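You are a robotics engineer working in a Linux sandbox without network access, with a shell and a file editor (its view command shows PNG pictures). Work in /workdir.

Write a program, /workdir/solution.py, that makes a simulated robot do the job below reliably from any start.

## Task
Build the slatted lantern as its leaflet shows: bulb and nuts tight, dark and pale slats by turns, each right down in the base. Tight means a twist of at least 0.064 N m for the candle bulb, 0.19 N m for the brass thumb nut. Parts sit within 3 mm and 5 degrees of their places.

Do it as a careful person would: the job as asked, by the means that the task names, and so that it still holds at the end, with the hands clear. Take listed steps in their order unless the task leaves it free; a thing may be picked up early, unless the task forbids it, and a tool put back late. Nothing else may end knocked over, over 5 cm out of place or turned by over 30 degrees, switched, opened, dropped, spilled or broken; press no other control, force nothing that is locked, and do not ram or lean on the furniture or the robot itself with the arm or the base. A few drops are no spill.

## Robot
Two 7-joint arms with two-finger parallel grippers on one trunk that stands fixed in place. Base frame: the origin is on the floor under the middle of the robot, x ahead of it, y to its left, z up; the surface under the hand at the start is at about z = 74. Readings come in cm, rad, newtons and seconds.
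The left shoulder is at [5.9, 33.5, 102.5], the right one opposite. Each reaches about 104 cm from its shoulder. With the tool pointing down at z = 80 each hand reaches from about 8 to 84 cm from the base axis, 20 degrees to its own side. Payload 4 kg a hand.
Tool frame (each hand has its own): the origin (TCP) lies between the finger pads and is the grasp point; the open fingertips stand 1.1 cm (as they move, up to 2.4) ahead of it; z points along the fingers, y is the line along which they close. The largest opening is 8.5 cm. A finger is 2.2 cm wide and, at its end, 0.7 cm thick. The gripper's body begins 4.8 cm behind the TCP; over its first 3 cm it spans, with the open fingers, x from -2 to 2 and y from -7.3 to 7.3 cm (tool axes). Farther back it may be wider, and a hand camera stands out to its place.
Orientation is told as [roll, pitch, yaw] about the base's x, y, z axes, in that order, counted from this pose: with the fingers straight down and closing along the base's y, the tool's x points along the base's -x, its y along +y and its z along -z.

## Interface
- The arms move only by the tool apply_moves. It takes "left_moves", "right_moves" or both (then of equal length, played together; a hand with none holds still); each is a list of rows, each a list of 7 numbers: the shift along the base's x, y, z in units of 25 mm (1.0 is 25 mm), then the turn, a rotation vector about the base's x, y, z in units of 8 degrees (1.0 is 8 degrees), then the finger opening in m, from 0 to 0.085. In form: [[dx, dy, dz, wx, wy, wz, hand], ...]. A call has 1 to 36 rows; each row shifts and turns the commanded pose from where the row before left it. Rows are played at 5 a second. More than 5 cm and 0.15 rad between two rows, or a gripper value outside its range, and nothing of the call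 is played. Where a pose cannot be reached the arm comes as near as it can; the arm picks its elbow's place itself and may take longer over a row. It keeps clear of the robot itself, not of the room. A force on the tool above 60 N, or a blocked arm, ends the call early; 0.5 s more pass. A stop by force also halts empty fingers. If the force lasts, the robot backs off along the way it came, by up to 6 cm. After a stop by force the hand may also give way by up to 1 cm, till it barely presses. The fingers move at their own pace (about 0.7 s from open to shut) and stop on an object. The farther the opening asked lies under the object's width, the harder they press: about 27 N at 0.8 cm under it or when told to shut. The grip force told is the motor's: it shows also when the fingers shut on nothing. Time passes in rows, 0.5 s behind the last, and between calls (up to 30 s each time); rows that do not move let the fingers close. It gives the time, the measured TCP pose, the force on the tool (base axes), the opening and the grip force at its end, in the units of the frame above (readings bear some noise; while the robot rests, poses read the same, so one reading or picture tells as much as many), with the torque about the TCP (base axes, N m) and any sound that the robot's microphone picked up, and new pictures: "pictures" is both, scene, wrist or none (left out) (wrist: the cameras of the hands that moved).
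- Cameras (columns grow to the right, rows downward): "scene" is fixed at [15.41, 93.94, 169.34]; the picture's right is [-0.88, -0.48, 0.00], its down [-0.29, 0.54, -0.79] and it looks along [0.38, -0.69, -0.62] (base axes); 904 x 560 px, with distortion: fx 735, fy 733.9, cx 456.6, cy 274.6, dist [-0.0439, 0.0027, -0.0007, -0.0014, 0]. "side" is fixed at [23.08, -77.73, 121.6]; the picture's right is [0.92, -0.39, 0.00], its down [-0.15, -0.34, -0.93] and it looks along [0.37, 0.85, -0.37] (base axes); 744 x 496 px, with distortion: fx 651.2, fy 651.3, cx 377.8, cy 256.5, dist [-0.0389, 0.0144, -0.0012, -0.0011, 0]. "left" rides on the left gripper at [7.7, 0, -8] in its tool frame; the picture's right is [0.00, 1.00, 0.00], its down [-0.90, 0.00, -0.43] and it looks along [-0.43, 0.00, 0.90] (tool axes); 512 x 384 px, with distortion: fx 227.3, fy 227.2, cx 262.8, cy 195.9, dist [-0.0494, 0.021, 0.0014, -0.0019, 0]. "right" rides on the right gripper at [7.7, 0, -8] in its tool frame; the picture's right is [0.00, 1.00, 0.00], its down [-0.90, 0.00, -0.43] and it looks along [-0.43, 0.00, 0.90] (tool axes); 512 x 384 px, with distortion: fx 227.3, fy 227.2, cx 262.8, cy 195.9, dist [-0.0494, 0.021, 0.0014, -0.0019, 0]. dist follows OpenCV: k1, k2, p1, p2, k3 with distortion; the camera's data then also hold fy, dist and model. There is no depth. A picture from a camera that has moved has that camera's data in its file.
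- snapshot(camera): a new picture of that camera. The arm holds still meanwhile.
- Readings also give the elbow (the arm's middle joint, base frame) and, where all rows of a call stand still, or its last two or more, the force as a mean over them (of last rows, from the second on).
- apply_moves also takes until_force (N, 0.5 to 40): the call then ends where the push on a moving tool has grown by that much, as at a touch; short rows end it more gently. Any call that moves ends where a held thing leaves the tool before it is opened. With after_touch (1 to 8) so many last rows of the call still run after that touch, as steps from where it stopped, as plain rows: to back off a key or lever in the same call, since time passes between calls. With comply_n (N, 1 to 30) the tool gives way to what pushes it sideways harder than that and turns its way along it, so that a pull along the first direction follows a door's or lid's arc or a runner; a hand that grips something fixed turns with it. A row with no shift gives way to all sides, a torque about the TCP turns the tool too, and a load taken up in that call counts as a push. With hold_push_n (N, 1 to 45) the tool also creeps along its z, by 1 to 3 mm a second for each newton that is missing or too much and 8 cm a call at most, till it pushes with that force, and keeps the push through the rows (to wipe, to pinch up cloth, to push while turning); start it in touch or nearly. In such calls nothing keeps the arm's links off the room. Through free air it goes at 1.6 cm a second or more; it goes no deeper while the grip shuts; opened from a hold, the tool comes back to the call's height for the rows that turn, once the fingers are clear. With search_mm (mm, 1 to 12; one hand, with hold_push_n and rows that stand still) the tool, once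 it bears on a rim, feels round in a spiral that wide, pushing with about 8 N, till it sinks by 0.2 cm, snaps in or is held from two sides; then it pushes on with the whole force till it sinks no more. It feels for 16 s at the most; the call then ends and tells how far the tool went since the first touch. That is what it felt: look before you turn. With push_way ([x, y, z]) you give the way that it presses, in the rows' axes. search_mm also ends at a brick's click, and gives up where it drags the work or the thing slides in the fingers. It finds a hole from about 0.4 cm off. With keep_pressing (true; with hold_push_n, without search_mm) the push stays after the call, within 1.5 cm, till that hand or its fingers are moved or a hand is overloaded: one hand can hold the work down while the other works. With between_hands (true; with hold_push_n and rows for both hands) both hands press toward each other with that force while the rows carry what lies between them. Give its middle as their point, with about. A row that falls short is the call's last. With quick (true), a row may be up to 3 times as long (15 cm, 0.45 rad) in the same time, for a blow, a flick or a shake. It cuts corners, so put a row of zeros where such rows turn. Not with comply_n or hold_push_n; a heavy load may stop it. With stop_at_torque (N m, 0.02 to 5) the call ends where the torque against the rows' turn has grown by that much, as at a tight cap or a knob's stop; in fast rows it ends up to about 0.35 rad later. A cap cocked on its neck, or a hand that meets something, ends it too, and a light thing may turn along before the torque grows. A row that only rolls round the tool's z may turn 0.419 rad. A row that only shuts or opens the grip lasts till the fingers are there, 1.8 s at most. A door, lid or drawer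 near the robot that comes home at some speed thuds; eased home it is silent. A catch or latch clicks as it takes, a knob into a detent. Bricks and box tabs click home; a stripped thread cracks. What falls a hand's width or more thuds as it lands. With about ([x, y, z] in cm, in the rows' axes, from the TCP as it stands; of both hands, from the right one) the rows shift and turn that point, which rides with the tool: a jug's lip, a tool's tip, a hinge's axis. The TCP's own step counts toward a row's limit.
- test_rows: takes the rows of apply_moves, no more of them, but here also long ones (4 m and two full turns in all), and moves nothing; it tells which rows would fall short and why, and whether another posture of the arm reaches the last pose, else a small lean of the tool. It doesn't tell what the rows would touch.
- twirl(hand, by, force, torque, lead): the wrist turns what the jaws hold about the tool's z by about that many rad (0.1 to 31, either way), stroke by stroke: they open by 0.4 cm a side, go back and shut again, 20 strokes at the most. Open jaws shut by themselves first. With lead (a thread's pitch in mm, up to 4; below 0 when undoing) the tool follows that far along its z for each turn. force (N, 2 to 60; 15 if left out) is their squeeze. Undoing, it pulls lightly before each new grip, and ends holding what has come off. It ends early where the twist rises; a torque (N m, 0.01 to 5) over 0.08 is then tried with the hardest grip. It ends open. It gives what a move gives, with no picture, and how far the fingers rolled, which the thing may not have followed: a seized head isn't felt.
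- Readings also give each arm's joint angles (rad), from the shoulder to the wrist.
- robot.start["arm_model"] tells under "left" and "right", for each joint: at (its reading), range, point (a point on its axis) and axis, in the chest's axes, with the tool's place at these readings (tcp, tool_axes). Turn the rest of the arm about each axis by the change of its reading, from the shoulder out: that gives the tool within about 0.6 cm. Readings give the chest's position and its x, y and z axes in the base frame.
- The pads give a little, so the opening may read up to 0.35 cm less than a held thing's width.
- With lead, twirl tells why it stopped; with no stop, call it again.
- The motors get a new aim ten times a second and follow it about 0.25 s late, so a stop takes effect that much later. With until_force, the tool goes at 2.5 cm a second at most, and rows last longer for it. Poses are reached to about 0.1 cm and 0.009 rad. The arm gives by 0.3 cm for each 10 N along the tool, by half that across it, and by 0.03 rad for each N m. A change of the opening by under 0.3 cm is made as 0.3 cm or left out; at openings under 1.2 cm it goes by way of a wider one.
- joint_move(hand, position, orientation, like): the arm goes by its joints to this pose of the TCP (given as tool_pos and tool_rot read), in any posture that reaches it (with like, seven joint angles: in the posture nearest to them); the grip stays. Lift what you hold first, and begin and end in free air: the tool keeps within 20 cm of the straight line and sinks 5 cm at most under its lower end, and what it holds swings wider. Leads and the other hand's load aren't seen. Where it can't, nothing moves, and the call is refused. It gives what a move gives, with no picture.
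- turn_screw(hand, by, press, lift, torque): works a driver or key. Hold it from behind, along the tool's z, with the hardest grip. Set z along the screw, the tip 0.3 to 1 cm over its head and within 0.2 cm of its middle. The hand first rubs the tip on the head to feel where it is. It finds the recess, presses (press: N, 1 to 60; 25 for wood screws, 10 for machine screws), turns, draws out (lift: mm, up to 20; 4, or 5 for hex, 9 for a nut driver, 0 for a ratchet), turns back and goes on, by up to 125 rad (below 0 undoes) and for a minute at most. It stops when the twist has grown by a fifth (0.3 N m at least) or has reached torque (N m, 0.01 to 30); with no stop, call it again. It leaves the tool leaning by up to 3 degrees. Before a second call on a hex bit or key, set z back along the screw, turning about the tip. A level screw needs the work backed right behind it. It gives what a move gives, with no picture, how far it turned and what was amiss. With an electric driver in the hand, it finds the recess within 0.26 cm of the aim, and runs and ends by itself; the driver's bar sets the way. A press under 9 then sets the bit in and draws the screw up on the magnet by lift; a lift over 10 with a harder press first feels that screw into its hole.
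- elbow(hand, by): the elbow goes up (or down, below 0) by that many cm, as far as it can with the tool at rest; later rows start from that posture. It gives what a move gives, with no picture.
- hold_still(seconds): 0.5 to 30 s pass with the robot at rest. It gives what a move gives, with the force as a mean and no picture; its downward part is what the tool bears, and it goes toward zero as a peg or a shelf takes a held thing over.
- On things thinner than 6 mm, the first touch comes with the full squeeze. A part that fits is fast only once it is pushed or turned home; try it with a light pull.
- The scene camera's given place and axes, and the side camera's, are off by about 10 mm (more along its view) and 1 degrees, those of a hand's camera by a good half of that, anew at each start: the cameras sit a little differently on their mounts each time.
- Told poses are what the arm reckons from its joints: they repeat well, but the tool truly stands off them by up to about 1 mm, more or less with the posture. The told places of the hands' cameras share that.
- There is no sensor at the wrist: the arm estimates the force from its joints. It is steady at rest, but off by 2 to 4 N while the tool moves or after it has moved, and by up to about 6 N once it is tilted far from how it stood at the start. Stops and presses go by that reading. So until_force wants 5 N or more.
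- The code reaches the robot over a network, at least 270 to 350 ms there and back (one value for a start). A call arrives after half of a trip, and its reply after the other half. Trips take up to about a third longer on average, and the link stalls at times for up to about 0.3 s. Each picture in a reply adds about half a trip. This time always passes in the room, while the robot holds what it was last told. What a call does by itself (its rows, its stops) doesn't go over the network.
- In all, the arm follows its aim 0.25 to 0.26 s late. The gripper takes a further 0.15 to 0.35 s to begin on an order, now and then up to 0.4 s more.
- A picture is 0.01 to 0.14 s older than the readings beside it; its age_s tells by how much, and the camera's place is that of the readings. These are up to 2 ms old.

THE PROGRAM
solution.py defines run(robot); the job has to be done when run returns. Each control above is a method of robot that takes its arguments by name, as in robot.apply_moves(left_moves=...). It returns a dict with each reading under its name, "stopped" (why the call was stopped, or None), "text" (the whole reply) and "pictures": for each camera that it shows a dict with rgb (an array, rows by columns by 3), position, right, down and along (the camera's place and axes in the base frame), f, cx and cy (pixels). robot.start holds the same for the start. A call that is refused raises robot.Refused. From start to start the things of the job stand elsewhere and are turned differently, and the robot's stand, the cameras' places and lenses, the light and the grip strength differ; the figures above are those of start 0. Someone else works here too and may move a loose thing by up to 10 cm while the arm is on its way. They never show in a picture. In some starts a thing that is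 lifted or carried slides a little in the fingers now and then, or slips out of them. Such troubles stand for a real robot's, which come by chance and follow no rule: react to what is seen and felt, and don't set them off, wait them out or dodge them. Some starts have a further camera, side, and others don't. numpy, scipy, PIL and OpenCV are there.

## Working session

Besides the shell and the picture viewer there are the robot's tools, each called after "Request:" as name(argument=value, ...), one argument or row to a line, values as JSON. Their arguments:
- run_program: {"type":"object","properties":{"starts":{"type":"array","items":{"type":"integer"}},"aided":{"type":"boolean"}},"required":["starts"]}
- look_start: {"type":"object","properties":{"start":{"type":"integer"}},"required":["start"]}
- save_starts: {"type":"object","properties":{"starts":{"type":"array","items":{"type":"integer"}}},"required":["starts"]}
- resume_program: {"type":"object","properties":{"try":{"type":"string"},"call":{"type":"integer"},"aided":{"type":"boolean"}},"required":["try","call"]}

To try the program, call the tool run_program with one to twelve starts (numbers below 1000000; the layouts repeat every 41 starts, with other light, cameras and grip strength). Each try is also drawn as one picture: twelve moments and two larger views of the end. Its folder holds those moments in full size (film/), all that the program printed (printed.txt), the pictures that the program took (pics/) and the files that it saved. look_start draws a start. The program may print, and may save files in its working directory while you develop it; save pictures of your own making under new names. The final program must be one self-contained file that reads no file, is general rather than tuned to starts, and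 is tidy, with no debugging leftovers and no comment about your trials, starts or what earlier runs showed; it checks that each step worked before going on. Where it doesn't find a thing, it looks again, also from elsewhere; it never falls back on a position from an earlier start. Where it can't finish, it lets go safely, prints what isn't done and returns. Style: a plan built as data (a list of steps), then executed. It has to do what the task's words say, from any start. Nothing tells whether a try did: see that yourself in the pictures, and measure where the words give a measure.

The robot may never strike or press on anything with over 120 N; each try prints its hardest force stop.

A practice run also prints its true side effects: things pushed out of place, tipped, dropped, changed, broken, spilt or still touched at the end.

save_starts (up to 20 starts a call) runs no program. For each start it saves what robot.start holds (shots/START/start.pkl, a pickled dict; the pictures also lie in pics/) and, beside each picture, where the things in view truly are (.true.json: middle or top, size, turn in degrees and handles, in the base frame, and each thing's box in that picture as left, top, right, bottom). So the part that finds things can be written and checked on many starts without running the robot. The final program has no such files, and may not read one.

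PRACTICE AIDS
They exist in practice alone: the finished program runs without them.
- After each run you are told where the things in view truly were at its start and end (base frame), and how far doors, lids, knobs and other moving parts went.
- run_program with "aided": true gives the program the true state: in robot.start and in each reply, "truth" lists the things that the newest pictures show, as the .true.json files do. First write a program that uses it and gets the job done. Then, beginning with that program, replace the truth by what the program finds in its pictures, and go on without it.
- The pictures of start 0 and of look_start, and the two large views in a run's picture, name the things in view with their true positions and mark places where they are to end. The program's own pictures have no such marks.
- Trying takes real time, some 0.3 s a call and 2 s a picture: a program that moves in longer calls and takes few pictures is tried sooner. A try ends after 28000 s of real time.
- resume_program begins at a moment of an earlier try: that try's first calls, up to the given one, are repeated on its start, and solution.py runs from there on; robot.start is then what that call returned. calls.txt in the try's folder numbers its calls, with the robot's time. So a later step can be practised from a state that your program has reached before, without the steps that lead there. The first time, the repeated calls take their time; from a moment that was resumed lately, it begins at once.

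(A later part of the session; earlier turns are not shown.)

```bash
cd /workdir/dev; cat src/f_find.py; cat dbg.py; cat stub.py; cat t56.py
```

```text
# ----------------------------------------------------------------------------------------------
# Finding things: the pictures vote for a colour over the table, and the edges decide
# ----------------------------------------------------------------------------------------------

WORK_AREA = ((43.0, 90.0), (-60.0, 60.0))
SMALL_SLACK = (0.3, 0.3, 0.1, 0.02, 0.02, 0.03)


def mat_colour(views, floor):
    """The mat is the bluest thing on the table."""
    points = np.array(list(product(*(np.arange(*span) for span in WORK_AREA), [floor])))
    colours = np.vstack([sample(view.rgb, view.project(points))[view.sees(points)] for view in views]) + 1.0
    colours = colours[colours.sum(1) > np.percentile(colours.sum(1), 20)]
    warmth = colours[:, 0] / colours[:, 2]
    return np.median(colours[warmth < np.percentile(warmth, 30)], 0)


class Votes:
    """The share of some views that show a colour, on level grids over an area."""

    def __init__(self, views, area=WORK_AREA, cell=0.4):
        self.views, self.cell, self.known = views, cell, {}
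        self.grid = np.stack(np.meshgrid(*(np.arange(*span, cell) for span in area), indexing="ij"), -1)

    @remembered
    def layer(self, colour, level):
        points = np.dstack([self.grid, np.full(self.grid.shape[:2], level * self.cell)])
        votes = sum(sample(view.likeness(colour), view.project(points)) for view in self.views)
        return votes[..., 0] / (votes[..., 1] + 0.3)

    @remembered
    def contrast(self, colour, level, size):
        """A layer without the bands of the table's edges."""
        layer = self.layer(colour, level)
        return layer - 0.9 * np.maximum(*(ndimage.gaussian_filter1d(layer, size / self.cell, axis) for axis in (0, 1)))

    def score(self, kind, place):
        """The vote for a thing that is moved from a pose near the origin to each point of the grid."""
        core = carry(place, kind.tinted())
        size = 2 + 2 * round(np.linalg.norm(core[:, :2], axis=1).max())
        steps = np.unique(np.round(core / self.cell).astype(int), axis=0)
        pad, (rows, columns) = np.abs(steps[:, :2]).max(), self.grid.shape[:2]
        layers = {k: np.pad(self.contrast(kind.colour, k, size), pad, "edge") for k in set(steps[:, 2])}
        return sum(layers[k][pad + i:pad + i + rows, pad + j:pad + j + columns] for i, j, k in steps) / len(steps)


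def resting_poses(kind, floor, tilts):
    """The poses in which a thing may rest on the floor with its middle over the origin."""
    for lean in tilts:
        axes = turn(lean * DEG * X)
        middle = axes @ kind.core().mean(0)
        skin = kind.skin() @ axes.T - middle
        period = 2 * math.pi / (kind.spins if lean % 180 == 0 else 1)
        count = 1 if period < 0.5 else math.ceil(period * np.linalg.norm(skin[:, :2], axis=1).max() / (0.8 if lean % 90 == 0 else 1.2))
        for yaw in np.arange(count) * period / count:
            yield pose((0, 0, floor - skin[:, 2].min()), turn(yaw * Z)) @ pose(-middle, axes)


def collides(part, others):
    """Whether a thing would share much of its room with one of some others."""
    def inside(a, b):
        if a.kind in SLATS and b.kind is RACK or length(a.middle() - b.middle()) > 18:
            return 0.0
        points = carry(a.place, a.kind.core())
        return (np.min([solid.distance(points) for solid in b.solids()], 0) < 0).mean()
    return any(max(inside(part, other), inside(other, part)) > 0.2 for other in others)


def is_borne(part, bench):
    """Whether a thing neither floats nor is sunk into the mat or the table, nor a slanting slat into a rack."""
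    if not bench.surroundings:
        return True
    skin = carry(part.place, part.kind.skin())
    in_rack = -clearance(skin, 0, [solid for rack in bench.all(RACK) for solid in rack.solids()])
    return (clearance(skin, 0, [bench.mat, bench.surroundings[0]]) > -0.3 and clearance(skin, 0, bench.solids(part)) < 0.35
            and (in_rack - 0.4) * tilt(part.place) < 0.25)


def is_end_for_end(part, views, solids):
    """Whether a lying thing with a white foot looks whiter at its other end."""
    if not part.kind.white_foot or abs(part.place[2, 2]) > 0.5:
        return False
    points = carry(part.place, np.outer((0.8, 1.9), part.kind.white_foot * Z))
    warmth = [sample(view.shades, view.project(points))[:, 1] for view in views if view.sees(points, solids).all()]
    return len(warmth) > 0 and np.median(np.diff(warmth)) < -0.03


def is_plausible(part, views, bench):
    """Whether a thing can be where it was fitted. The frame's stand and the table's far edge look like pale slats."""
    mistaken = part.kind is PALE_SLAT and (any(solid.distance(part.middle()) < 1.5 for solid in bench.stands)
                                           or part.middle()[0] > bench.area[0][1] - 1.5)
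    return (is_borne(part, bench) and not mistaken and not collides(part, bench.parts + bench.fixtures)
            and not is_end_for_end(part, views, bench.things()))


def judge(kind, place, views, solids, slack=(0.5, 0.5, 0.5, 0.08, 0.08, 0.08), reaches=(3, 2, 1.5, 1.5)):
    """The part that grows out of fitting a kind of thing from a pose."""
    body = Body(kind, place, views, solids, slack)
    fit([body], reaches=reaches)
    return Part(kind, body.place, merit=body.merit())


def settle(kind, guesses, shifts, views, solids):
    """The fits that grow out of the most promising of some rough poses."""
    rough = []
    for place in guesses:
        scores = scan(kind, place, shifts, views, solids)
        rough.append((scores.max(), shifted(place, shifts[scores.argmax()])))
    rough.sort(key=lambda item: -item[0])
    return [judge(kind, place, views, solids) for score, place in rough[:5] if score > 0.7 * rough[0][0]]


def search(kind, tilts, votes, bench):
    """The best fits at the spots that look like a kind of thing, the most likely spot first."""
    solids, others = bench.things(), bench.parts + bench.fixtures
    places = list(resting_poses(kind, bench.floor, tilts))
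    scores = np.array([np.maximum(*(votes.score(kind, shifted(place, z * Z)) for z in (-MAT_THICKNESS, kind.raised / 2)))
                       for place in places])
    best = scores.max(0)

    def best_fit(guesses, spot, reach):
        on_mat = bench.mat is not None and bench.mat.distance(np.array([*spot[:2], bench.floor])) < 0.01
        heights = np.arange(-0.3 if on_mat else -MAT_THICKNESS - 0.2, kind.raised + 0.1, 0.3)
        shifts = np.array(list(product(*[np.arange(-reach, reach + 0.1, 0.25)] * 2, heights)))
        fits = settle(kind, [place for place in guesses if not collides(Part(kind, place), others)], shifts, votes.views, solids)
        if kind.white_foot:
            about = kind.core().mean(0)
            fits = [judge(kind, turned(part.place, math.pi * Z, carry(part.place, about)), votes.views, solids)
                    if is_end_for_end(part, votes.views, solids) else part for part in fits]
        return max((part for part in fits if is_plausible(part, votes.views, bench)), key=lambda part: part.merit, default=None)

    peaks = np.argwhere((best == ndimage.maximum_filter(best, 7)) & (best > 0.05))
    for i, j in sorted(peaks, key=lambda peak: -best[tuple(peak)])[:40]:
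        near = np.s_[max(i - 2, 0):i + 3, max(j - 2, 0):j + 3]
        local = scores[(slice(None), *near)].reshape(len(places), -1)
        spots = votes.grid[near].reshape(-1, 2)[local.argmax(1)]
        order = [k for k in np.argsort(-local.max(1)) if local[k].max() > 0.6 * best[i, j]]
        most = 20 if kind is BULB else 8
        order = order[:most] + [k for k in order[most:] if abs(places[k][2, 2]) > 0.99][:2]
        part = best_fit([shifted(places[k], (*spots[k], 0)) for k in order], votes.grid[i, j], 1.0)
        if part and len(tilts) > 2 and 0.2 < part.merit < 0.65:
            spot = carry(part.place, kind.core().mean(0)) * (1, 1, 0)
            again = best_fit([shifted(place, spot) for place in places], spot, 0.5)
            part = again if again and again.merit > part.merit else part
        if part:
            yield part


def search_racks(kind, views, bench):
    """The best fits of a slat that stands in an empty slot of a rack, or leans out of it."""
    for rack, slot in product(bench.all(RACK), RACK_SLOTS):
        mouth, guesses = rack.place @ slot @ pose(SLOT_DEPTH * Z), []
        if not any(solid.distance(mouth[:3, 3]) < 0.3 for slat in bench.loose(*SLATS) for solid in slat.solids()):
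            for axis, angle in product((X, Y), np.arange(-35, 36, 2.5) * DEG):
                guesses.append(mouth @ pose(axes=turn(angle * axis)) @ pose(-min(0.2 / (abs(angle) + 0.01), SLOT_DEPTH) * Z))
            fits = settle(kind, guesses, grid(0.25, 0.25, 0.5, 0.25), views, bench.things())
            yield from (part for part in fits if is_plausible(part, views, bench))


class Strokes:
    """The straight edges in a view that belong to nothing that is known."""

    def __init__(self, view, bench):
        self.view, known = view, np.zeros(view.clear.shape, np.uint8)
        for part in bench.fixtures + bench.parts:
            for trace in traces(part.kind, part.place, [view], bench.things(part), 1.5):
                known[tuple(np.round(trace.laid(part.place)[1]).astype(int).T[::-1])] = 1
        unknown = (1 - cv2.dilate(known, cv2.getStructuringElement(cv2.MORPH_ELLIPSE, (5, 5)))) * view.clear
        self.edges = np.dstack([view.edges * unknown[..., None], unknown])
        detector = cv2.createLineSegmentDetector(cv2.LSD_REFINE_STD, 0.8, 0.7, 1.0)
        found = [detector.detect(np.clip(layer, 0, 255).astype(np.uint8))[0] for layer in (view.tones[..., 0], 2 * view.tones[..., 2] + 100)]
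        ends = np.vstack([ends for ends in found if ends is not None]).reshape(-1, 2, 2)
        along = ends[:, :1] + np.linspace(0, 1, 9)[:, None] * (ends[:, 1:] - ends[:, :1])
        self.ends = ends[(np.linalg.norm(ends[:, 1] - ends[:, 0], axis=1) > 14) & (sample(unknown, along).mean(1) > 0.55)]
        self.rays = view.rays(self.ends.astype(float)).reshape(-1, 2, 3)

    def support(self, ends, radius):
        """The edge strength along the flanks of some rods, beside how much of them counts."""
        view, total = self.view, 0
        points = ends[:, :1] + np.linspace(0.05, 0.95, 6)[:, None] * (ends[:, 1:] - ends[:, :1])
        aside = unit(np.cross(ends[:, 1] - ends[:, 0], ends[:, 0] - view.eye))[:, None]
        for side in {-radius, radius}:
            pixels = view.project(points + side * aside)
            x, y = unit(pixels[:, -1] - pixels[:, 0]).T
            found = sample(self.edges, pixels).mean(1)
            total = total + np.column_stack([found[:, 0] * (y * y - x * x) - 2 * found[:, 1] * x * y, found[:, 2]])
        return total


def support(strokes, ends, radius):
    total = sum(each.support(ends, radius) for each in strokes)
    return total[:, 0] / (total[:, 1] + 3)


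def straight_runs(strokes, bench, radius, longest):
    """The axes of rods with a radius (none for an edge) whose flanks two views show, the best first; a stroke serves only one."""
    rays = np.concatenate([each.rays for each in strokes])
    eyes = np.concatenate([np.tile(each.view.eye, (len(each.rays), 1)) for each in strokes])
    normals, runs, sources = unit(np.cross(rays[:, 0], rays[:, 1])), [], []
    pairs = np.argwhere(np.triu((np.abs(normals @ normals.T) < math.cos(15 * DEG)) & (eyes[:, None, 1] != eyes[:, 1]))).T
    low, high = np.transpose([*bench.area, (bench.floor - MAT_THICKNESS - 0.3, bench.floor + 22)])
    for sides in set(product((-radius, radius), repeat=2)):
        (a, b), (level_a, level_b) = normals[pairs], (normals * eyes).sum(1)[pairs][..., None] + np.reshape(sides, (2, 1, 1))
        way = np.cross(a, b)
        foot = np.cross(level_a * b - level_b * a, way) / (way * way).sum(1)[:, None]
        way, to_eye = unit(way), (eyes[pairs] - foot)[:, :, None]
        slant = (rays[pairs] * way[:, None]).sum(3)
        spans = np.sort(((to_eye * way[:, None]).sum(3) - slant * (rays[pairs] * to_eye).sum(3)) / (1.0001 - slant ** 2), 2)
        span = np.column_stack([spans[..., 0].min(0), spans[..., 1].max(0)])
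        ends = foot[:, None] + span[..., None] * way[:, None]
        shared, whole = spans[..., 1].min(0) - spans[..., 0].max(0), span[:, 1] - span[:, 0]
        keep = (shared > 2) & (whole > 4) & (whole < longest + 1) & ((ends > low) & (ends < high)).all((1, 2))
        runs.append(ends[keep])
        sources.append(pairs.T[keep])
    runs, sources = np.concatenate(runs), np.concatenate(sources)
    order = np.argsort(-support(strokes, runs, radius) * np.linalg.norm(runs[:, 1] - runs[:, 0], axis=1) ** 0.3)
    while len(order):
        best = runs[order[0]]
        yield best
        plane = unit(np.cross(best[0] - eyes, best[1] - eyes))
        used = np.abs((rays * plane[:, None]).sum(2)).max(1) * np.linalg.norm(best.mean(0) - eyes, axis=1) < radius + 0.35
        order = order[1:][~used[sources[order[1:]]].any(1)]


def search_lines(kind, views, bench):
    """The best fits of a long part that leans or lies on other things, along the straight edges that nothing explains."""
    strokes, solids, half_width = [Strokes(view, bench) for view in views], bench.things(), kind.solids[0].half[0]
    runs = (run for run in straight_runs(strokes, bench, half_width * (kind not in SLATS), kind.height)
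            if run[:, 2].max() > bench.floor + 1.2 and min(solid.distance(run.mean(0)) for solid in bench.surroundings + bench.stands) > 1.5)
    for run in islice(runs, 10):
        places, rough = [pose(run.mean(0), turn_between(Z, unit(run[1] - run[0])))], []
        if kind in SLATS:
            rolls = [places[0] @ pose(axes=turn(angle * DEG * Z)) for angle in range(0, 360, 10)]
            other_edge = support(strokes, np.array([run + 2 * half_width * place[:3, 0] for place in rolls]), 0)
            peaks = np.nonzero(other_edge == ndimage.maximum_filter1d(other_edge, 3, mode="wrap"))[0]
            places = [rolls[k] @ pose(half_width * X, ends) for k in peaks[np.argsort(-other_edge[peaks])[:3]] for ends in (None, DOWN)]
        slides = grid(0.3, 0.3, (kind.height - length(run[1] - run[0])) / 2 + 1, 0.3)
        for place in places:
            place, shifts = place @ pose(-kind.height / 2 * Z), slides @ place[:3, :3].T
            scores = scan(kind, place, shifts, views, solids)
            rough.append((scores.max(), shifted(place, shifts[scores.argmax()])))
        for _, place in sorted(rough, key=lambda item: -item[0])[:2]:
            part = judge(kind, judge(kind, place, views, solids).place, views, solids)
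            if is_plausible(part, views, bench):
                yield part


def slide_along(slat, views, bench):
    """A slat that does not stand, shifted along its length and turned end for end to where it fits best."""
    if slat.kind not in SLATS or tilt(slat.place) < 15 * DEG:
        return slat
    fits = [judge(slat.kind, place @ pose(slide * Z), views, bench.things())
< truncated lines 255-384 >
...:.0f} lean {length(s)/DEG:.0f}'
def pdesc(T):
    return f'{T[:3,3].round(2)} ax {(np.arcsin(np.clip(T[:2,2],-1,1))/DEG).round(1)} tilt {tilt(T)/DEG:.1f} hd {heading(T)/DEG:.1f}'
def extra(rep):
    return ' | '.join(l for l in rep['text'].split('\n') if l and not l.startswith(('left_', 'right_', 'time', 'chest', 'left joints', 'right joints', 'picture')))
class Proxy:
    def __init__(s, robot, n=0):
        s.r = robot; s.n = n; s.start = robot.start; s.Refused = robot.Refused; s.t = robot.start.get('time', 0); s.f = open('moves.txt', 'w', buffering=1); s.pics = 0; s.truth = None; s.truths = []
    def __getattr__(s, name):
        fn = getattr(s.r, name)
        def call(**kw):
            s.n += 1; rep = fn(**kw); s.t = rep.get('time', s.t)
            if rep.get('truth'): s.truth = rep['truth']
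            if name == 'snapshot': s.truths = (s.truths + [rep.get('truth')])[-14:]
            if name == 'snapshot':
                s.pics += 1; print(s.n, 'snap', kw['camera'], s.pics, file=s.f); return rep
            sides = [x for x in ('left', 'right') if kw.get(x + '_moves') or kw.get('hand') == x] or ['left', 'right']
            for x in sides:
                T = pose(rep[x + '_tool_pos'], Rotation.from_euler('xyz', rep[x + '_tool_rot']).as_matrix() @ DOWN)
                print(s.n, f't={s.t}', name, x[0], len(kw.get(x + '_moves') or ()), {k: v for k, v in kw.items() if 'moves' not in k} or '', desc(T), 'f', rep[x + '_contact_force'], 'tq', rep[x + '_torque'],
                      'op', rep[x + '_opening'], 'sq', rep[x + '_finger_force'], 'q', np.array(rep[x + '_joint angles']), extra(rep)[:260], file=s.f)
            if name == 'twirl': print('    twirl', s.n, extra(rep), [k for k in rep if not k.startswith(('left', 'right'))])
            if 'sound' in rep['text'] or 'thud' in rep['text'] or 'crack' in rep['text']: print('    SOUND', s.n, extra(rep)[:200])
            return rep
        return call
KINDS_ = {k.name: k for k in [*KIT, BASE, RACK, HOLDER, FINGERS]}
class Pk(pickle.Pickler):
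    def persistent_id(s, o):
        return ('kind', o.name) if isinstance(o, Kind) else ('robot', 0) if isinstance(o, Proxy) else None
    def reducer_override(s, o):
        if type(o) in (Cell, Arm, Bench, Part, Hold, Solid):
            return dict, ([('__cls', type(o).__name__)],), None, None, iter([(k, v) for k, v in o.__dict__.items() if k != 'reply'])
        return NotImplemented
def load_cell(f, robot):
    class U(pickle.Unpickler):
        def persistent_load(s, p): return KINDS_[p[1]] if p[0] == 'kind' else robot
    seen = {}
    def mk(o):
        if isinstance(o, dict) and '__cls' in o:
            if id(o) not in seen:
                c = globals()[o['__cls']]; x = seen[id(o)] = c.__new__(c)
                x.__dict__.update({k: mk(v) for k, v in o.items() if k != '__cls'})
            return seen[id(o)]
        return type(o)(mk(v) for v in o) if type(o) in (list, tuple) else o
    raw = U(open(f, 'rb')).load()
    out = mk(raw); b = (out['cell'] if isinstance(out, dict) else out).bench
    if b is not None and 'stands' not in b.__dict__: b.stands, b.surroundings = b.surroundings[2:], b.surroundings[:2]
    return out
def wrapf(name, post=None, pre=None, owner=None):
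    old = getattr(owner, name) if owner else globals()[name]
    def new(*a, **k):
        st = pre(*a, **k) if pre else None
        t0 = time.process_time(); r = old(*a, **k)
        if post: post(r, st, time.process_time() - t0, *a, **k)
        return r
    setattr(owner, name, new) if owner else globals().__setitem__(name, new)
SIGHTS = [0]
def pre_sight(cell, part, arms, *a, **k):
    SIGHTS[0] += 1
    Pk(open(f'sight_{cell.robot.n:03d}.pkl', 'wb')).dump(dict(cell=cell, part=part, arms=[x.side for x in arms], args=a, kw=k, pic=cell.robot.pics))
    return part.place.copy()
def post_sight(body, was, dt, cell, part, arms, *a, **k):
    d = part.place[:3, 3] - was[:3, 3]
    print(f'    sight {cell.robot.n} {"".join(x.side[0] for x in arms)} {part.kind.name}: {pdesc(part.place)} moved {d} {gap_between(was, part.place)[1]/DEG:.1f}deg merit {body.merit():.2f} agr {body.agreement:.2f} seen {body.seen:.2f} cpu {dt:.1f}',
          *[f'| {g.kind.name} off {(g.place[:3,3]-g.seat[:3,3])} {wrap(heading(g.place)-heading(g.seat))/DEG:.1f}' for g in cell.bench.fitted(FRAME, COLLAR) if g is not part and len(arms) > 1 and (g.kind is FRAME) == (part.kind in (NUT, *SLATS))])
wrapf('sight', post_sight, pre_sight, Cell)
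def post_survey(r, st, dt, cell, *a):
    print(f'    survey cpu {dt:.0f} lantern {pdesc(cell.bench.lantern)}')
    for p in cell.bench.parts + cell.bench.fixtures[1:]:
        if (p.seat is None or p.kind is HOLDER) and (p.kind not in (SLEEVE, *SLATS) or cell.surveys > 1): print(f'      {p.kind.name} {pdesc(p.place)} {p.merit:.2f}')
def pre_stock(bench, views, hints=()):
    P = CELL[0].robot; Pk(open(f'stock_{P.n:04d}.pkl', 'wb')).dump(dict(cell=CELL[0], hints=list(hints), pic=P.pics, places=[v.place for v in views], screens=[v.screens for v in views], truths=P.truths, dropped=DROPPED[:]))
CELL = [None]; DROPPED = []
wrapf('survey', post_survey, lambda cell, *a: CELL.__setitem__(0, cell), Cell)
wrapf('take_stock', None, pre_stock)
wrapf('pick', None, lambda cell, tr: print('    pick', cell.robot.n, tr.arm.side, desc(tr.pick), 'held', desc(inverse(tr.held.offset)), 'open', tr.opening, 'cost %.2f' % tr.cost))
wrapf('lower', lambda r, st, dt, arm, goal, force: print(f'    lower {arm.robot.n} short {arm.load()[2,3]-goal[2,3]:.2f} miss {(arm.load()[:2,3]-goal[:2,3])} f {arm.force} op {arm.opening} {"TOUCH" if arm.reply["stopped"] else ""}'))
wrapf('steer', lambda r, n, dt, arm, goal: print(f'    steer {arm.robot.n} x{arm.robot.n-n} miss {arm.load()[:3,3]-goal[:3,3]} ax {(arm.load()[:2,2]-goal[:2,2])/DEG} tool {desc(arm.tool)}'), lambda arm, goal: arm.robot.n)
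wrapf('is_tight', lambda r, n, dt, arm, *a: print(f'    is_tight {n}-{arm.robot.n} ->', r), lambda arm, *a: arm.robot.n)
wrapf('best_handover', lambda r, st, dt, g, t, b, c: print('    meet', g.robot.n, g.side, len(c), r and f'{desc(r[0])} | take {desc(r[1])} | grip {desc(inverse(r[2].offset))} {r[2].width}', f'cpu {dt:.1f}'))
wrapf('best_shove', lambda r, st, dt, *a: print('    shove', r and (r[0].side, r[1], desc(r[2][0]), (r[2][-1] - r[2][0])[:3, 3]), f'cpu {dt:.1f}'))
wrapf('best_stroke', lambda r, st, dt, *a: print('    stroke', r[0] and r[0].side, len(r[1]) - 1, r[1] and desc(r[1][0]), f'cpu {dt:.1f}'))
wrapf('watch', lambda r, st, dt, cell, worker, *a: print('    watch', cell.robot.n, desc(cell.other(worker).tool), f'cpu {dt:.1f}'), None, Cell)
wrapf('recover', None, lambda cell, seat: print('  RECOVER', cell.robot.n))
_carry_out = carry_out
def carry_out(cell, step):
    n = cell.number = getattr(cell, 'number', -1) + 1
    if n >= STOP_AT: raise SystemExit
    Pk(open(f'state_{n:02d}.pkl', 'wb')).dump(cell)
    print(f'STEP {n} call {cell.robot.n} t={cell.robot.t} real {time.time()-T0:.0f}: {step.title}')
    return _carry_out(cell, step)
_run, _Cell, _make_plan = run, Cell, make_plan
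def run(robot):
    global T0, Cell, make_plan
    T0 = time.time(); out = sys.stdout; sys.stdout = open('log.txt', 'w', buffering=1); p = Proxy(robot)
    if RESUME:
        cell = load_cell(f'/workdir/runs/{RESUME[0]}/state_{RESUME[1]:02d}.pkl', p); cell.number = RESUME[1] - 1; p.n = RESUME[2]
        for a in cell.arms: a.reply = robot.start
        Cell = lambda r: cell; make_plan = lambda: _make_plan()[RESUME[1]:]
    try: _run(p)
    except SystemExit: print('stopped early')
    except Exception: traceback.print_exc(file=sys.stdout)
    print(f'END call {p.n} t={p.t} real {time.time()-T0:.0f} pics {p.pics}')
    sys.stdout.close(); sys.stdout = out
    L = open('log.txt').read().split('\n')
    print('\n'.join(l[:160] for l in L if l and not l.startswith((' ', 'STEP')))[-1200:])
# kinematic dry run of the plan on saved surveys
exec(open("off.py").read())
import types,copy
class Refused(Exception): pass
class Fake:
    Refused=Refused
    def __init__(s,start):
        s.start=start; s.t=0; s.calls=0; s.pics=0; s.strokes=0
    def bind(s,cell):
        s.cell=cell; s.T={a.side:a.tool.copy() for a in cell.arms}; s.op={a.side:8.5 for a in cell.arms}; s.sq={a.side:0 for a in cell.arms}; s.q={a.side:a.joints[6] for a in cell.arms}
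    def reply(s,stopped=None,text=''):
        r={'stopped':stopped,'text':text,'time':s.t,'fingers rolled':0.1}; s.calls+=1; s.t+=0.85
        for a in s.cell.arms:
            T=s.T[a.side]; j=np.zeros(7); j[6]=min(s.q[a.side],3.05)
            for k,v in dict(tool_pos=T[:3,3],tool_rot=Rotation.from_matrix(T[:3,:3]@DOWN).as_euler('xyz'),contact_force=[0,0,0],torque=[0,0,0],opening=s.op[a.side],finger_force=s.sq[a.side],elbow=a.elbow_for(T)).items(): r[f'{a.side}_{k}']=v
            r[f'{a.side}_joint angles']=j
        return r
    def apply_moves(s,left_moves=None,right_moves=None,**o):
        for a,rows in zip(s.cell.arms,(left_moves,right_moves)):
            if rows is None: continue
            assert 1<=len(rows)<=36
            for r in rows:
                T=s.T[a.side]; d=np.array(r[:3])*2.5; w=np.array(r[3:6])*8*DEG
                rolls=length(d)<0.01 and length(np.cross(w,T[:3,2]))<1e-4
                assert length(d)<=5.001 and length(w)<=(0.45 if 'quick' in o else 0.1501),(d,w)
                T=s.T[a.side]=pose(T[:3,3]+d,turn(w)@T[:3,:3]); s.t+=max(0.2,length(w)/1.1,length(d)/2.5 if 'until_force' in o else 0)/(2 if left_moves and right_moves else 1)
                s.q[a.side]+=wrap(a.wrist_joints(T)[1]-s.q[a.side])
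                if a.stretch(T)>73.3 or not -3.1<s.q[a.side]<3.55: print('   !! reach',a.side,desc(T),round(a.stretch(T),1),round(s.q[a.side],2))
                g=r[6]*100
                if length(d)+length(w)==0 and g<s.op[a.side]-0.3 and not s.sq[a.side]: s.op[a.side]=g+SQUEEZE if g>0 else 0.5; s.sq[a.side]=20; s.t+=1
                elif not s.sq[a.side] or g>s.op[a.side]: s.op[a.side]=g; s.sq[a.side]=0
                b=s.cell.other(a)
                if s.cell.bench and not MEET[0] and rb(a,[T],b,s.T[b.side])<0.5: print('   !! arms close',a.side,desc(T),desc(s.T[b.side]))
        if 'quick' in o and (left_moves or right_moves)[0][6]<0.024:
            s.strokes+=sum(length(np.array(r[3:6]))*8*DEG for r in (left_moves or right_moves))
            s.op['left' if left_moves else 'right']=2.4
            if s.strokes>36: s.strokes=0; return s.reply('torque')
        return s.reply()
    def hold_still(s,seconds): s.t+=seconds; return s.reply()
    def twirl(s,hand,**o): s.t+=90; s.sq[hand]=0; s.op[hand]=4.3; return s.reply('x','torque asked for')
rb=room_between
def sight(self,part,arms,*a,**k):
    self.robot.pics+=len(arms); self.robot.t+=0.5*len(arms)
    if self.carrier() and part is self.carrier().held.part and len(arms)>1 and VERB: print('      sight',[desc(a.tool) for a in arms])
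    return types.SimpleNamespace(merit=lambda:0.8,seen=1,is_there=lambda:True)
Cell.sight=sight
is_tight=lambda *a:True
VERB=False
KINDS.update({k.name:k for k in (NUT,RACK,HOLDER,BASE)})
def bench_of(run):
    tb=truth_bench(truth_of_run(run)); lan,parts=pickle.load(open(f'cache/{run}.pkl','rb'))
    b=Bench(lan[2,3]-2.4,lan,tb.mat.at(pose((0,0,lan[2,3]-77.6)))); (near,right,_),(far,left,_)=b.mat.extent()
    b.surroundings=[box((near - 4.5, far + 30), (right - 3, left + 3), (0, b.floor - MAT_THICKNESS)),bar((far + 3.3, 0, b.floor - 1.5), (far + 18.3, 0, b.floor + 26), 1, 70)]
    for n,p in parts:
        k=KINDS[n]
        if k in KIT: b.parts.append(Part(k,p)); b.stands+=[s.at(p) for s in k.stand]
        else: b.fixtures.append(Part(k,p,seat=p))
    return b
_pick=pick
def pick(cell,tr):
    print('    pick',tr.arm.side,desc(tr.pick),'held',desc(inverse(tr.held.offset)),'open',tr.opening,'cost %.2f'%tr.cost); _pick(cell,tr)
_ins=insert
def insert(cell,arm,seat):
    _ins(cell,arm,seat); print('    put ',desc(arm.tool),'| watch',desc(cell.other(arm).tool))
    arm.held.part.place=seat.goal(cell.bench)
MEET=[0]
_ho=hand_over
def hand_over(cell,choice,interim):
    MEET[0]=1; t=time.time(); r=_ho(cell,choice,interim); MEET[0]=0; print('    handover',r,len(choice),'cpu %.1f'%(time.time()-t)); return r
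_bh=best_handover
def best_handover(g,t,b,c):
    r=_bh(g,t,b,c)
    if r: print('    meet',g.side,desc(r[0]),'| take',desc(r[1]),'| grip',desc(inverse(r[2].offset)),r[2].width)
    return r
_bs=best_stroke
def best_stroke(*a):
    arm,st=_bs(*a); print('    stroke',arm and arm.side,len(st)-1,st and desc(st[0])); return arm,st
_bsh=best_shove
def best_shove(arms,b,part):
    t=time.time(); arm,op,path=_bsh(arms,b,part) or (None,None,None); print('cpu',time.time()-t); print('    shove',arm and (arm.side,desc(path[0]),(path[-1]-path[0])[:3,3]))
    if arm: d=(path[-1]-path[0])[:3,3]; part.after=shifted(part.place,d-1.3*unit(d))
    return arm and (arm,op,path)
def survey(self,hints=()):
    for p in self.bench.parts:
        if hasattr(p,'after'): p.place=p.after; del p.after
    for a in self.arms: a.set_grip(8.5)
Cell.survey=survey
def dry(run,skip_bulb=False,only=None):
    s=int(run.split('start')[1]); r=Fake(pickle.load(open(f'/workdir/shots/{s%41%40}/start.pkl','rb'))); cell=Cell(r); r.bind(cell); cell.bench=bench_of(run); cell.surveys=2
    if skip_bulb: cell.bench.all(BULB)[0].place=cell.bench.all(HOLDER)[0].place@pose(.3*Z)
    print('=====',run,cell.bench.lantern[:3,3])
    for st in make_plan()[1:only]:
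        t0=time.time(); t1=r.t; print(' ',st.title)
        try: st.action(cell,st.seat)
        except Trouble as e: print('  TROUBLE',e); return
        print(f'      cpu {time.time()-t0:.1f} sim {r.t-t1:.0f}',flush=True)
    print('TOTAL',round(r.t),r.calls,r.pics)
if __name__=='__main__':
    for run in RUNS:
        if run.split('start')[1] in sys.argv[1:]: dry(run,'skip' in sys.argv,4 if 'bulb' in sys.argv else None)
# stub run from the state of a real run: nut steps only
exec(open('stub.py').read().split("if __name__=='__main__':\n    for run")[0])
import subprocess
for run in sys.argv[1:]:
    s=int(run.split('start')[1]); r=Fake(pickle.load(open(f'/workdir/shots/0/start.pkl','rb'))); cell=Cell(r); r.bind(cell); b=cell.bench=bench_of('013_start43'); cell.surveys=2
    lan,parts=pickle.load(open(f'cache/{run}.pkl','rb')); b=cell.bench=bench_of(run)
    plan=make_plan()
    for st in plan[1:10]:
        if st.action is mount:
            p=b.loose(st.seat.kind)[0]; p.place=p.seat=st.seat.goal(b)
    for k in (10,12,14,16):
        b0=[(p,p.place,p.seat) for p in b.parts]
        odd=max(b.loose(NUT),key=lambda p:tilt(p.place)); others=[p for p in b.loose(NUT) if p is not odd]
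        for p,j in zip(others,[j for j in (10,12,14,16) if j!=k]): p.place=p.seat=plan[j].seat.goal(b)
        print(run,plan[k].title,odd.place[:3,3],tilt(odd.place)/DEG); t0=time.time()
        try: mount(cell,plan[k].seat)
        except Trouble as e: print('  TROUBLE',e)
        print('  cpu',time.time()-t0)
        for p,pl,se in b0: p.place,p.seat=pl,se
```

```bash
cd /workdir/dev; sed -n 252,380p src/f_find.py; head -12 dbg.py; cat t57.py; cat sub.py; cat inject.py
```

```text
    if slat.kind not in SLATS or tilt(slat.place) < 15 * DEG:
        return slat
    fits = [judge(slat.kind, place @ pose(slide * Z), views, bench.things())
            for place, slide in product((slat.place, end_for_end(slat.kind, slat.place)), np.arange(-3.6, 3.7, 0.6))]
    return max([slat] + [part for part in fits if is_plausible(part, views, bench)], key=lambda part: part.merit)


def distinct(parts, count, least=FAIR_MERIT):
    kept = []
    for part in sorted(parts, key=lambda part: -part.merit):
        if part.merit > least and len(kept) < count and not collides(part, kept):
            kept.append(part)
    return kept


def gather(count, sources, enough):
    """The best fits, up to a count, from as many sources as it takes for all of them to have enough merit."""
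    parts = []
    for source in sources:
        if len(distinct(parts, count, enough)) == count:
            break
        for part in source:
            parts.append(part)
            if not isinstance(source, list) and len(distinct(parts, count, GOOD_MERIT)) == count:
                break
    return distinct(parts, count)


def find(kind, count, votes, bench, hints=(), tilts=None):
    """Up to so many things of a kind that the bench does not know yet; the hints are tried first."""
    hinted = [judge(kind, place, votes.views, bench.things(), SMALL_SLACK)
              for place in hints if not collides(Part(kind, place), bench.parts + bench.fixtures)]
    return gather(count, [hinted, islice(search(kind, tilts or kind.tilts, votes, bench), 2 * count + 4)], FAIR_MERIT)


def find_astray(kind, count, votes, bench, doubtful):
    """Up to so many parts of a kind, however they have come to rest; they vie with some doubtful fits."""
    groups = [kind.tilts[1:]] if kind in SLATS else [kind.tilts[:1], kind.tilts[1:]] if len(kind.tilts) == 2 else [kind.tilts]
    sources = [islice(search(kind, tilts, votes, bench), 2 * count + 4) for tilts in groups]
    if kind in SLATS:
        sources.insert(0, search_racks(kind, votes.views, bench))
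    if kind in (*SLATS, SLEEVE, SHADE):
        sources.append(search_lines(kind, votes.views, bench))
    return [slide_along(part, votes.views, bench) for part in gather(count, [doubtful, *sources], GOOD_MERIT)]


def find_mat(views, floor):
    votes = Votes(views, cell=0.25)
    labels, _ = ndimage.label(ndimage.binary_opening(votes.layer(MAT, floor / votes.cell) > 0.45, iterations=3))
    sizes = np.bincount(labels.ravel())
    sizes[0] = 0
    middle, size, angle = cv2.minAreaRect(votes.grid[sizes[labels] > 0.15 * sizes.max()].astype(np.float32))
    if abs(wrap(angle, 180)) > 45:
        size = size[::-1]
    return Solid("box", pose((*middle, floor - MAT_THICKNESS / 2), turn(wrap(angle, 90) * DEG * Z)), np.array([*size, MAT_THICKNESS]) / 2)


def upright(place, height):
    return pose((*place[:2, 3], height), turn(heading(place) * Z))


def map_bench(rigs):
    """Finds the base and the fixtures, and trims the mounts of the cameras that took each rig of views."""
    bench, views = Bench(), [view for rig in rigs for view in rig]
    votes = Votes(views)
    anchors = find(BASE, 1, votes, bench)
    if not anchors:
        raise Trouble("the base is not in sight")
    bench.fixtures = anchors[:]
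    anchors += find(FRAME, 1, votes, bench, tilts=(0,)) + find(SLEEVE, 4, votes, bench, tilts=(0,))
    bodies = [Body(part.kind, part.place, views, [s for other in anchors if other is not part for s in other.solids()],
                   (0.5, 0.5, 0.5, 0.02, 0.02, 0.02)) for part in anchors]
    bodies += [Body(FINGERS, view.told @ inverse(CAMERA_MOUNT), [view], []) for view in views]
    for reaches in (8, 5, 3, 2), (3, 2, 1.5):
        fit(bodies, [(rig, (0.5, 0.5, 0.5, 0.01, 0.01, 0.01)) for rig in rigs], reaches)
    place = bodies[0].place
    bench.lantern = pose(place[:3, 3], turn(wrap(heading(place), math.pi / 2) * Z))
    bench.floor = place[2, 3] - BASE_HEIGHT
    bench.mat = find_mat(views, bench.floor)
    bench.fixtures = [Part(BASE, bench.lantern)]
    (near, right, _), (far, left, _) = bench.mat.extent()
    bench.area = (near - 6, far + 0.5), (right - 4, left + 4)
    bench.surroundings = [box((near - 4.5, far + 30), (right - 3, left + 3), (0, bench.floor - MAT_THICKNESS)),
                          bar((far + 3.3, 0, bench.floor - 1.5), (far + 18.3, 0, bench.floor + 26), 1, 70)]
    votes = Votes(views, bench.area)
    bench.parts = [Part(body.kind, body.place) for body in bodies[1:len(anchors)]]
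    bench.stands = [solid.at(part.place) for part in bench.parts for solid in part.kind.stand]
    for kind in SLATS:
        bench.parts += find(kind, 4, votes, bench, tilts=(0,))
    racks = [upright(slat.place @ inverse(slot), bench.floor) for slat in bench.loose(*SLATS) for slot in RACK_SLOTS]
    bench.fixtures += find(RACK, 2, votes, bench, racks)
    bench.fixtures += find(HOLDER, 1, votes, bench)
    for fixture in bench.fixtures:
        fixture.seat = fixture.place
    slats = [Part(DARK_SLAT, rack.place @ slot) for rack in bench.all(RACK) for slot in RACK_SLOTS]
    bench.parts = bench.loose(FRAME, SLEEVE) + slats
    for slat in slats:
        slat.kind = max(SLATS, key=lambda kind: colour_share(kind, slat.place, views, bench.things(slat)))
    return bench


def take_stock(bench, views, hints=()):
    """Checks that the loose parts are where they were, and looks for those that are not."""
    seen = [judge(part.kind, part.place, views, bench.things(part), SMALL_SLACK) for part in bench.loose(*KIT)]
    bench.parts = bench.fitted(*KIT)
    for hint in hints:
        rises = [shifted(hint.place, rise * Z) for rise in (0, 1.5)[:1 + (hint.kind in SLATS)]]
        guesses = [turned(place, swing, hint.middle() + 5 * Z) for place in rises for swing in grid(4 * DEG, 4 * DEG, 0, 2 * DEG)]
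        fits = [judge(hint.kind, hint.place, views, bench.things(), SMALL_SLACK)]
        seen += distinct(fits + (settle(hint.kind, guesses, grid(0.2, 0.2, 0.2, 0.2), views, bench.things()) if hint.kind in SLATS else []),
                         1, GOOD_MERIT - 0.1)
    for kind, count in KIT.items():
        least = POOR_MERIT if kind in SLATS else GOOD_MERIT - 0.1
        bench.parts += distinct([part for part in seen if part.kind is kind], count - len(bench.all(kind)), least)
    votes = Votes(views, bench.area)
    for kind, count in KIT.items():
        doubtful = [part for part in seen if part.kind is kind and not collides(part, bench.parts)]
        bench.parts += find_astray(kind, count - len(bench.all(kind)), votes, bench, doubtful)
    for part in bench.loose(COLLAR, NUT, SHADE):
        for level in bench.floor, bench.floor - MAT_THICKNESS:
            if tilt(part.place) < 8 * DEG and abs(part.place[2, 3] - level) < 0.35:
                part.place = pose((*part.middle()[:2], level))
        sunk = -clearance(carry(part.place, part.kind.skin()), 0, [bench.surroundings[0]], 0)
        part.place = shifted(part.place, sunk * Z)


# ---- development harness ----
import sys, time, pickle, traceback, io
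np.set_printoptions(precision=2, suppress=True, linewidth=220)
RESUME = globals().get('RESUME')          # (folder, step number)
STOP_AT = globals().get('STOP_AT', 99)
def desc(T):
    s, y = swing_and_yaw(T[:3, :3]); return f'{T[:3,3].round(2)} yaw {y/DEG:.0f} lean {length(s)/DEG:.0f}'
def pdesc(T):
    return f'{T[:3,3].round(2)} ax {(np.arcsin(np.clip(T[:2,2],-1,1))/DEG).round(1)} tilt {tilt(T)/DEG:.1f} hd {heading(T)/DEG:.1f}'
def extra(rep):
exec(open('stub.py').read().split("if __name__=='__main__':\n    for run")[0])
run='013_start43'
r=Fake(pickle.load(open(f'/workdir/shots/0/start.pkl','rb'))); cell=Cell(r); r.bind(cell); b=cell.bench=bench_of(run); cell.surveys=2
plan=make_plan()
for st in plan[1:10]:
    if st.action is mount:
        p=b.loose(st.seat.kind)[0]; p.place=p.seat=st.seat.goal(b)
odd=max(b.loose(NUT),key=lambda p:tilt(p.place)); others=[p for p in b.loose(NUT) if p is not odd]
for p,j in zip(others,(10,12,14)): p.place=p.seat=plan[j].seat.goal(b)
print(free_spots(b,odd)); seat=plan[16].seat
poses=list(resting_poses(NUT,b.floor,(90,))); print(len(poses))
up=next(resting_poses(NUT,b.floor,(0,)))
for spot in [*free_spots(b,odd),(54,20,0),(54,6,0),(60,22,0)]:
    for yaw in range(0,360,45):
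        odd.place=shifted(turned(poses[0],yaw*DEG*Z,(0,0,0)),spot); t0=time.time()
        tr=best_transfer(cell.arms,b,[odd],seat.goal(b),seat.gate,grips(NUT))
        u=best_transfer(cell.arms,b,[odd],shifted(up,spot),1.5,makeshift_grips(NUT))
        f=lambda tr: tr and f'{tr.arm.side} {desc(tr.pick)} held {desc(inverse(tr.held.offset))} {tr.cost:.1f}'
        print(spot,odd.place[:2,2].round(1),f(tr),'|',f(u),'%.1f'%(time.time()-t0),flush=True)
def sub(f,a,b):
    f='/workdir/dev/'+f; s=open(f).read(); assert s.count(a)==1,(f,a,s.count(a)); open(f,'w').write(s.replace(a,b))
def cut(f,a,b,new):
    f='/workdir/dev/'+f; s=open(f).read(); i=s.index(a); j=s.index(b,i+1) if b else len(s); open(f,'w').write(s[:i]+new+s[j:])

# ---- practice drops ----
import random
RND = random.Random(); BUDGET = [None]
DROP = globals().get('DROP', lambda kind: False); EARLY = globals().get('EARLY', 0.5)
def post_hold(r, st, dt, arm, held):
    if not RND.__dict__.get('seeded'): RND.seed(int(abs(arm.robot.start['left_tool_pos'][0] * 1e4 + arm.robot.start['right_tool_pos'][2] * 1e2))); RND.seeded = True
    BUDGET[0] = (RND.uniform(4, 8) if RND.random() < EARLY else RND.uniform(8, 55 if held.part.kind in SLATS else 42)) if DROP(held.part.kind) else None
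wrapf('take_hold', post_hold)
_go = Arm.go
def go(arm, path, **o):
    if arm.held and BUDGET[0] is not None and path:
        last, out = arm.tool, []
        for p in [q for a, b in zip([arm.tool] + path, path) for q in line(a, b, 1.0)]:
            BUDGET[0] -= length(p[:3, 3] - last[:3, 3]); last = p
            if BUDGET[0] < 0:
                kick = np.array([RND.gauss(0, 1), RND.gauss(0, 1), 0]) * 0.25 / max(arm.held.part.kind.height, 6)
                _go(arm, out[1::2] + [turned(p, kick, p[:3, 3])]); BUDGET[0] = None
                part = arm.held.part; DROPPED.append((part.kind.name, arm.load())); print('  DROP', arm.robot.n, part.kind.name, pdesc(arm.load()))
                arm.set_grip(arm.opening + 1.5); arm.robot.hold_still(seconds=1.0)
                arm.set_grip(arm.held.width - SQUEEZE)
                raise Trouble(f'the {part.kind.name} was dropped')
            out.append(p)
    return _go(arm, path, **o)
Arm.go = go
_let_go = let_go
def let_go(arm):
    if not any(a.held for a in CELL[0].arms if a is not arm): BUDGET[0] = None
    _let_go(arm)
```

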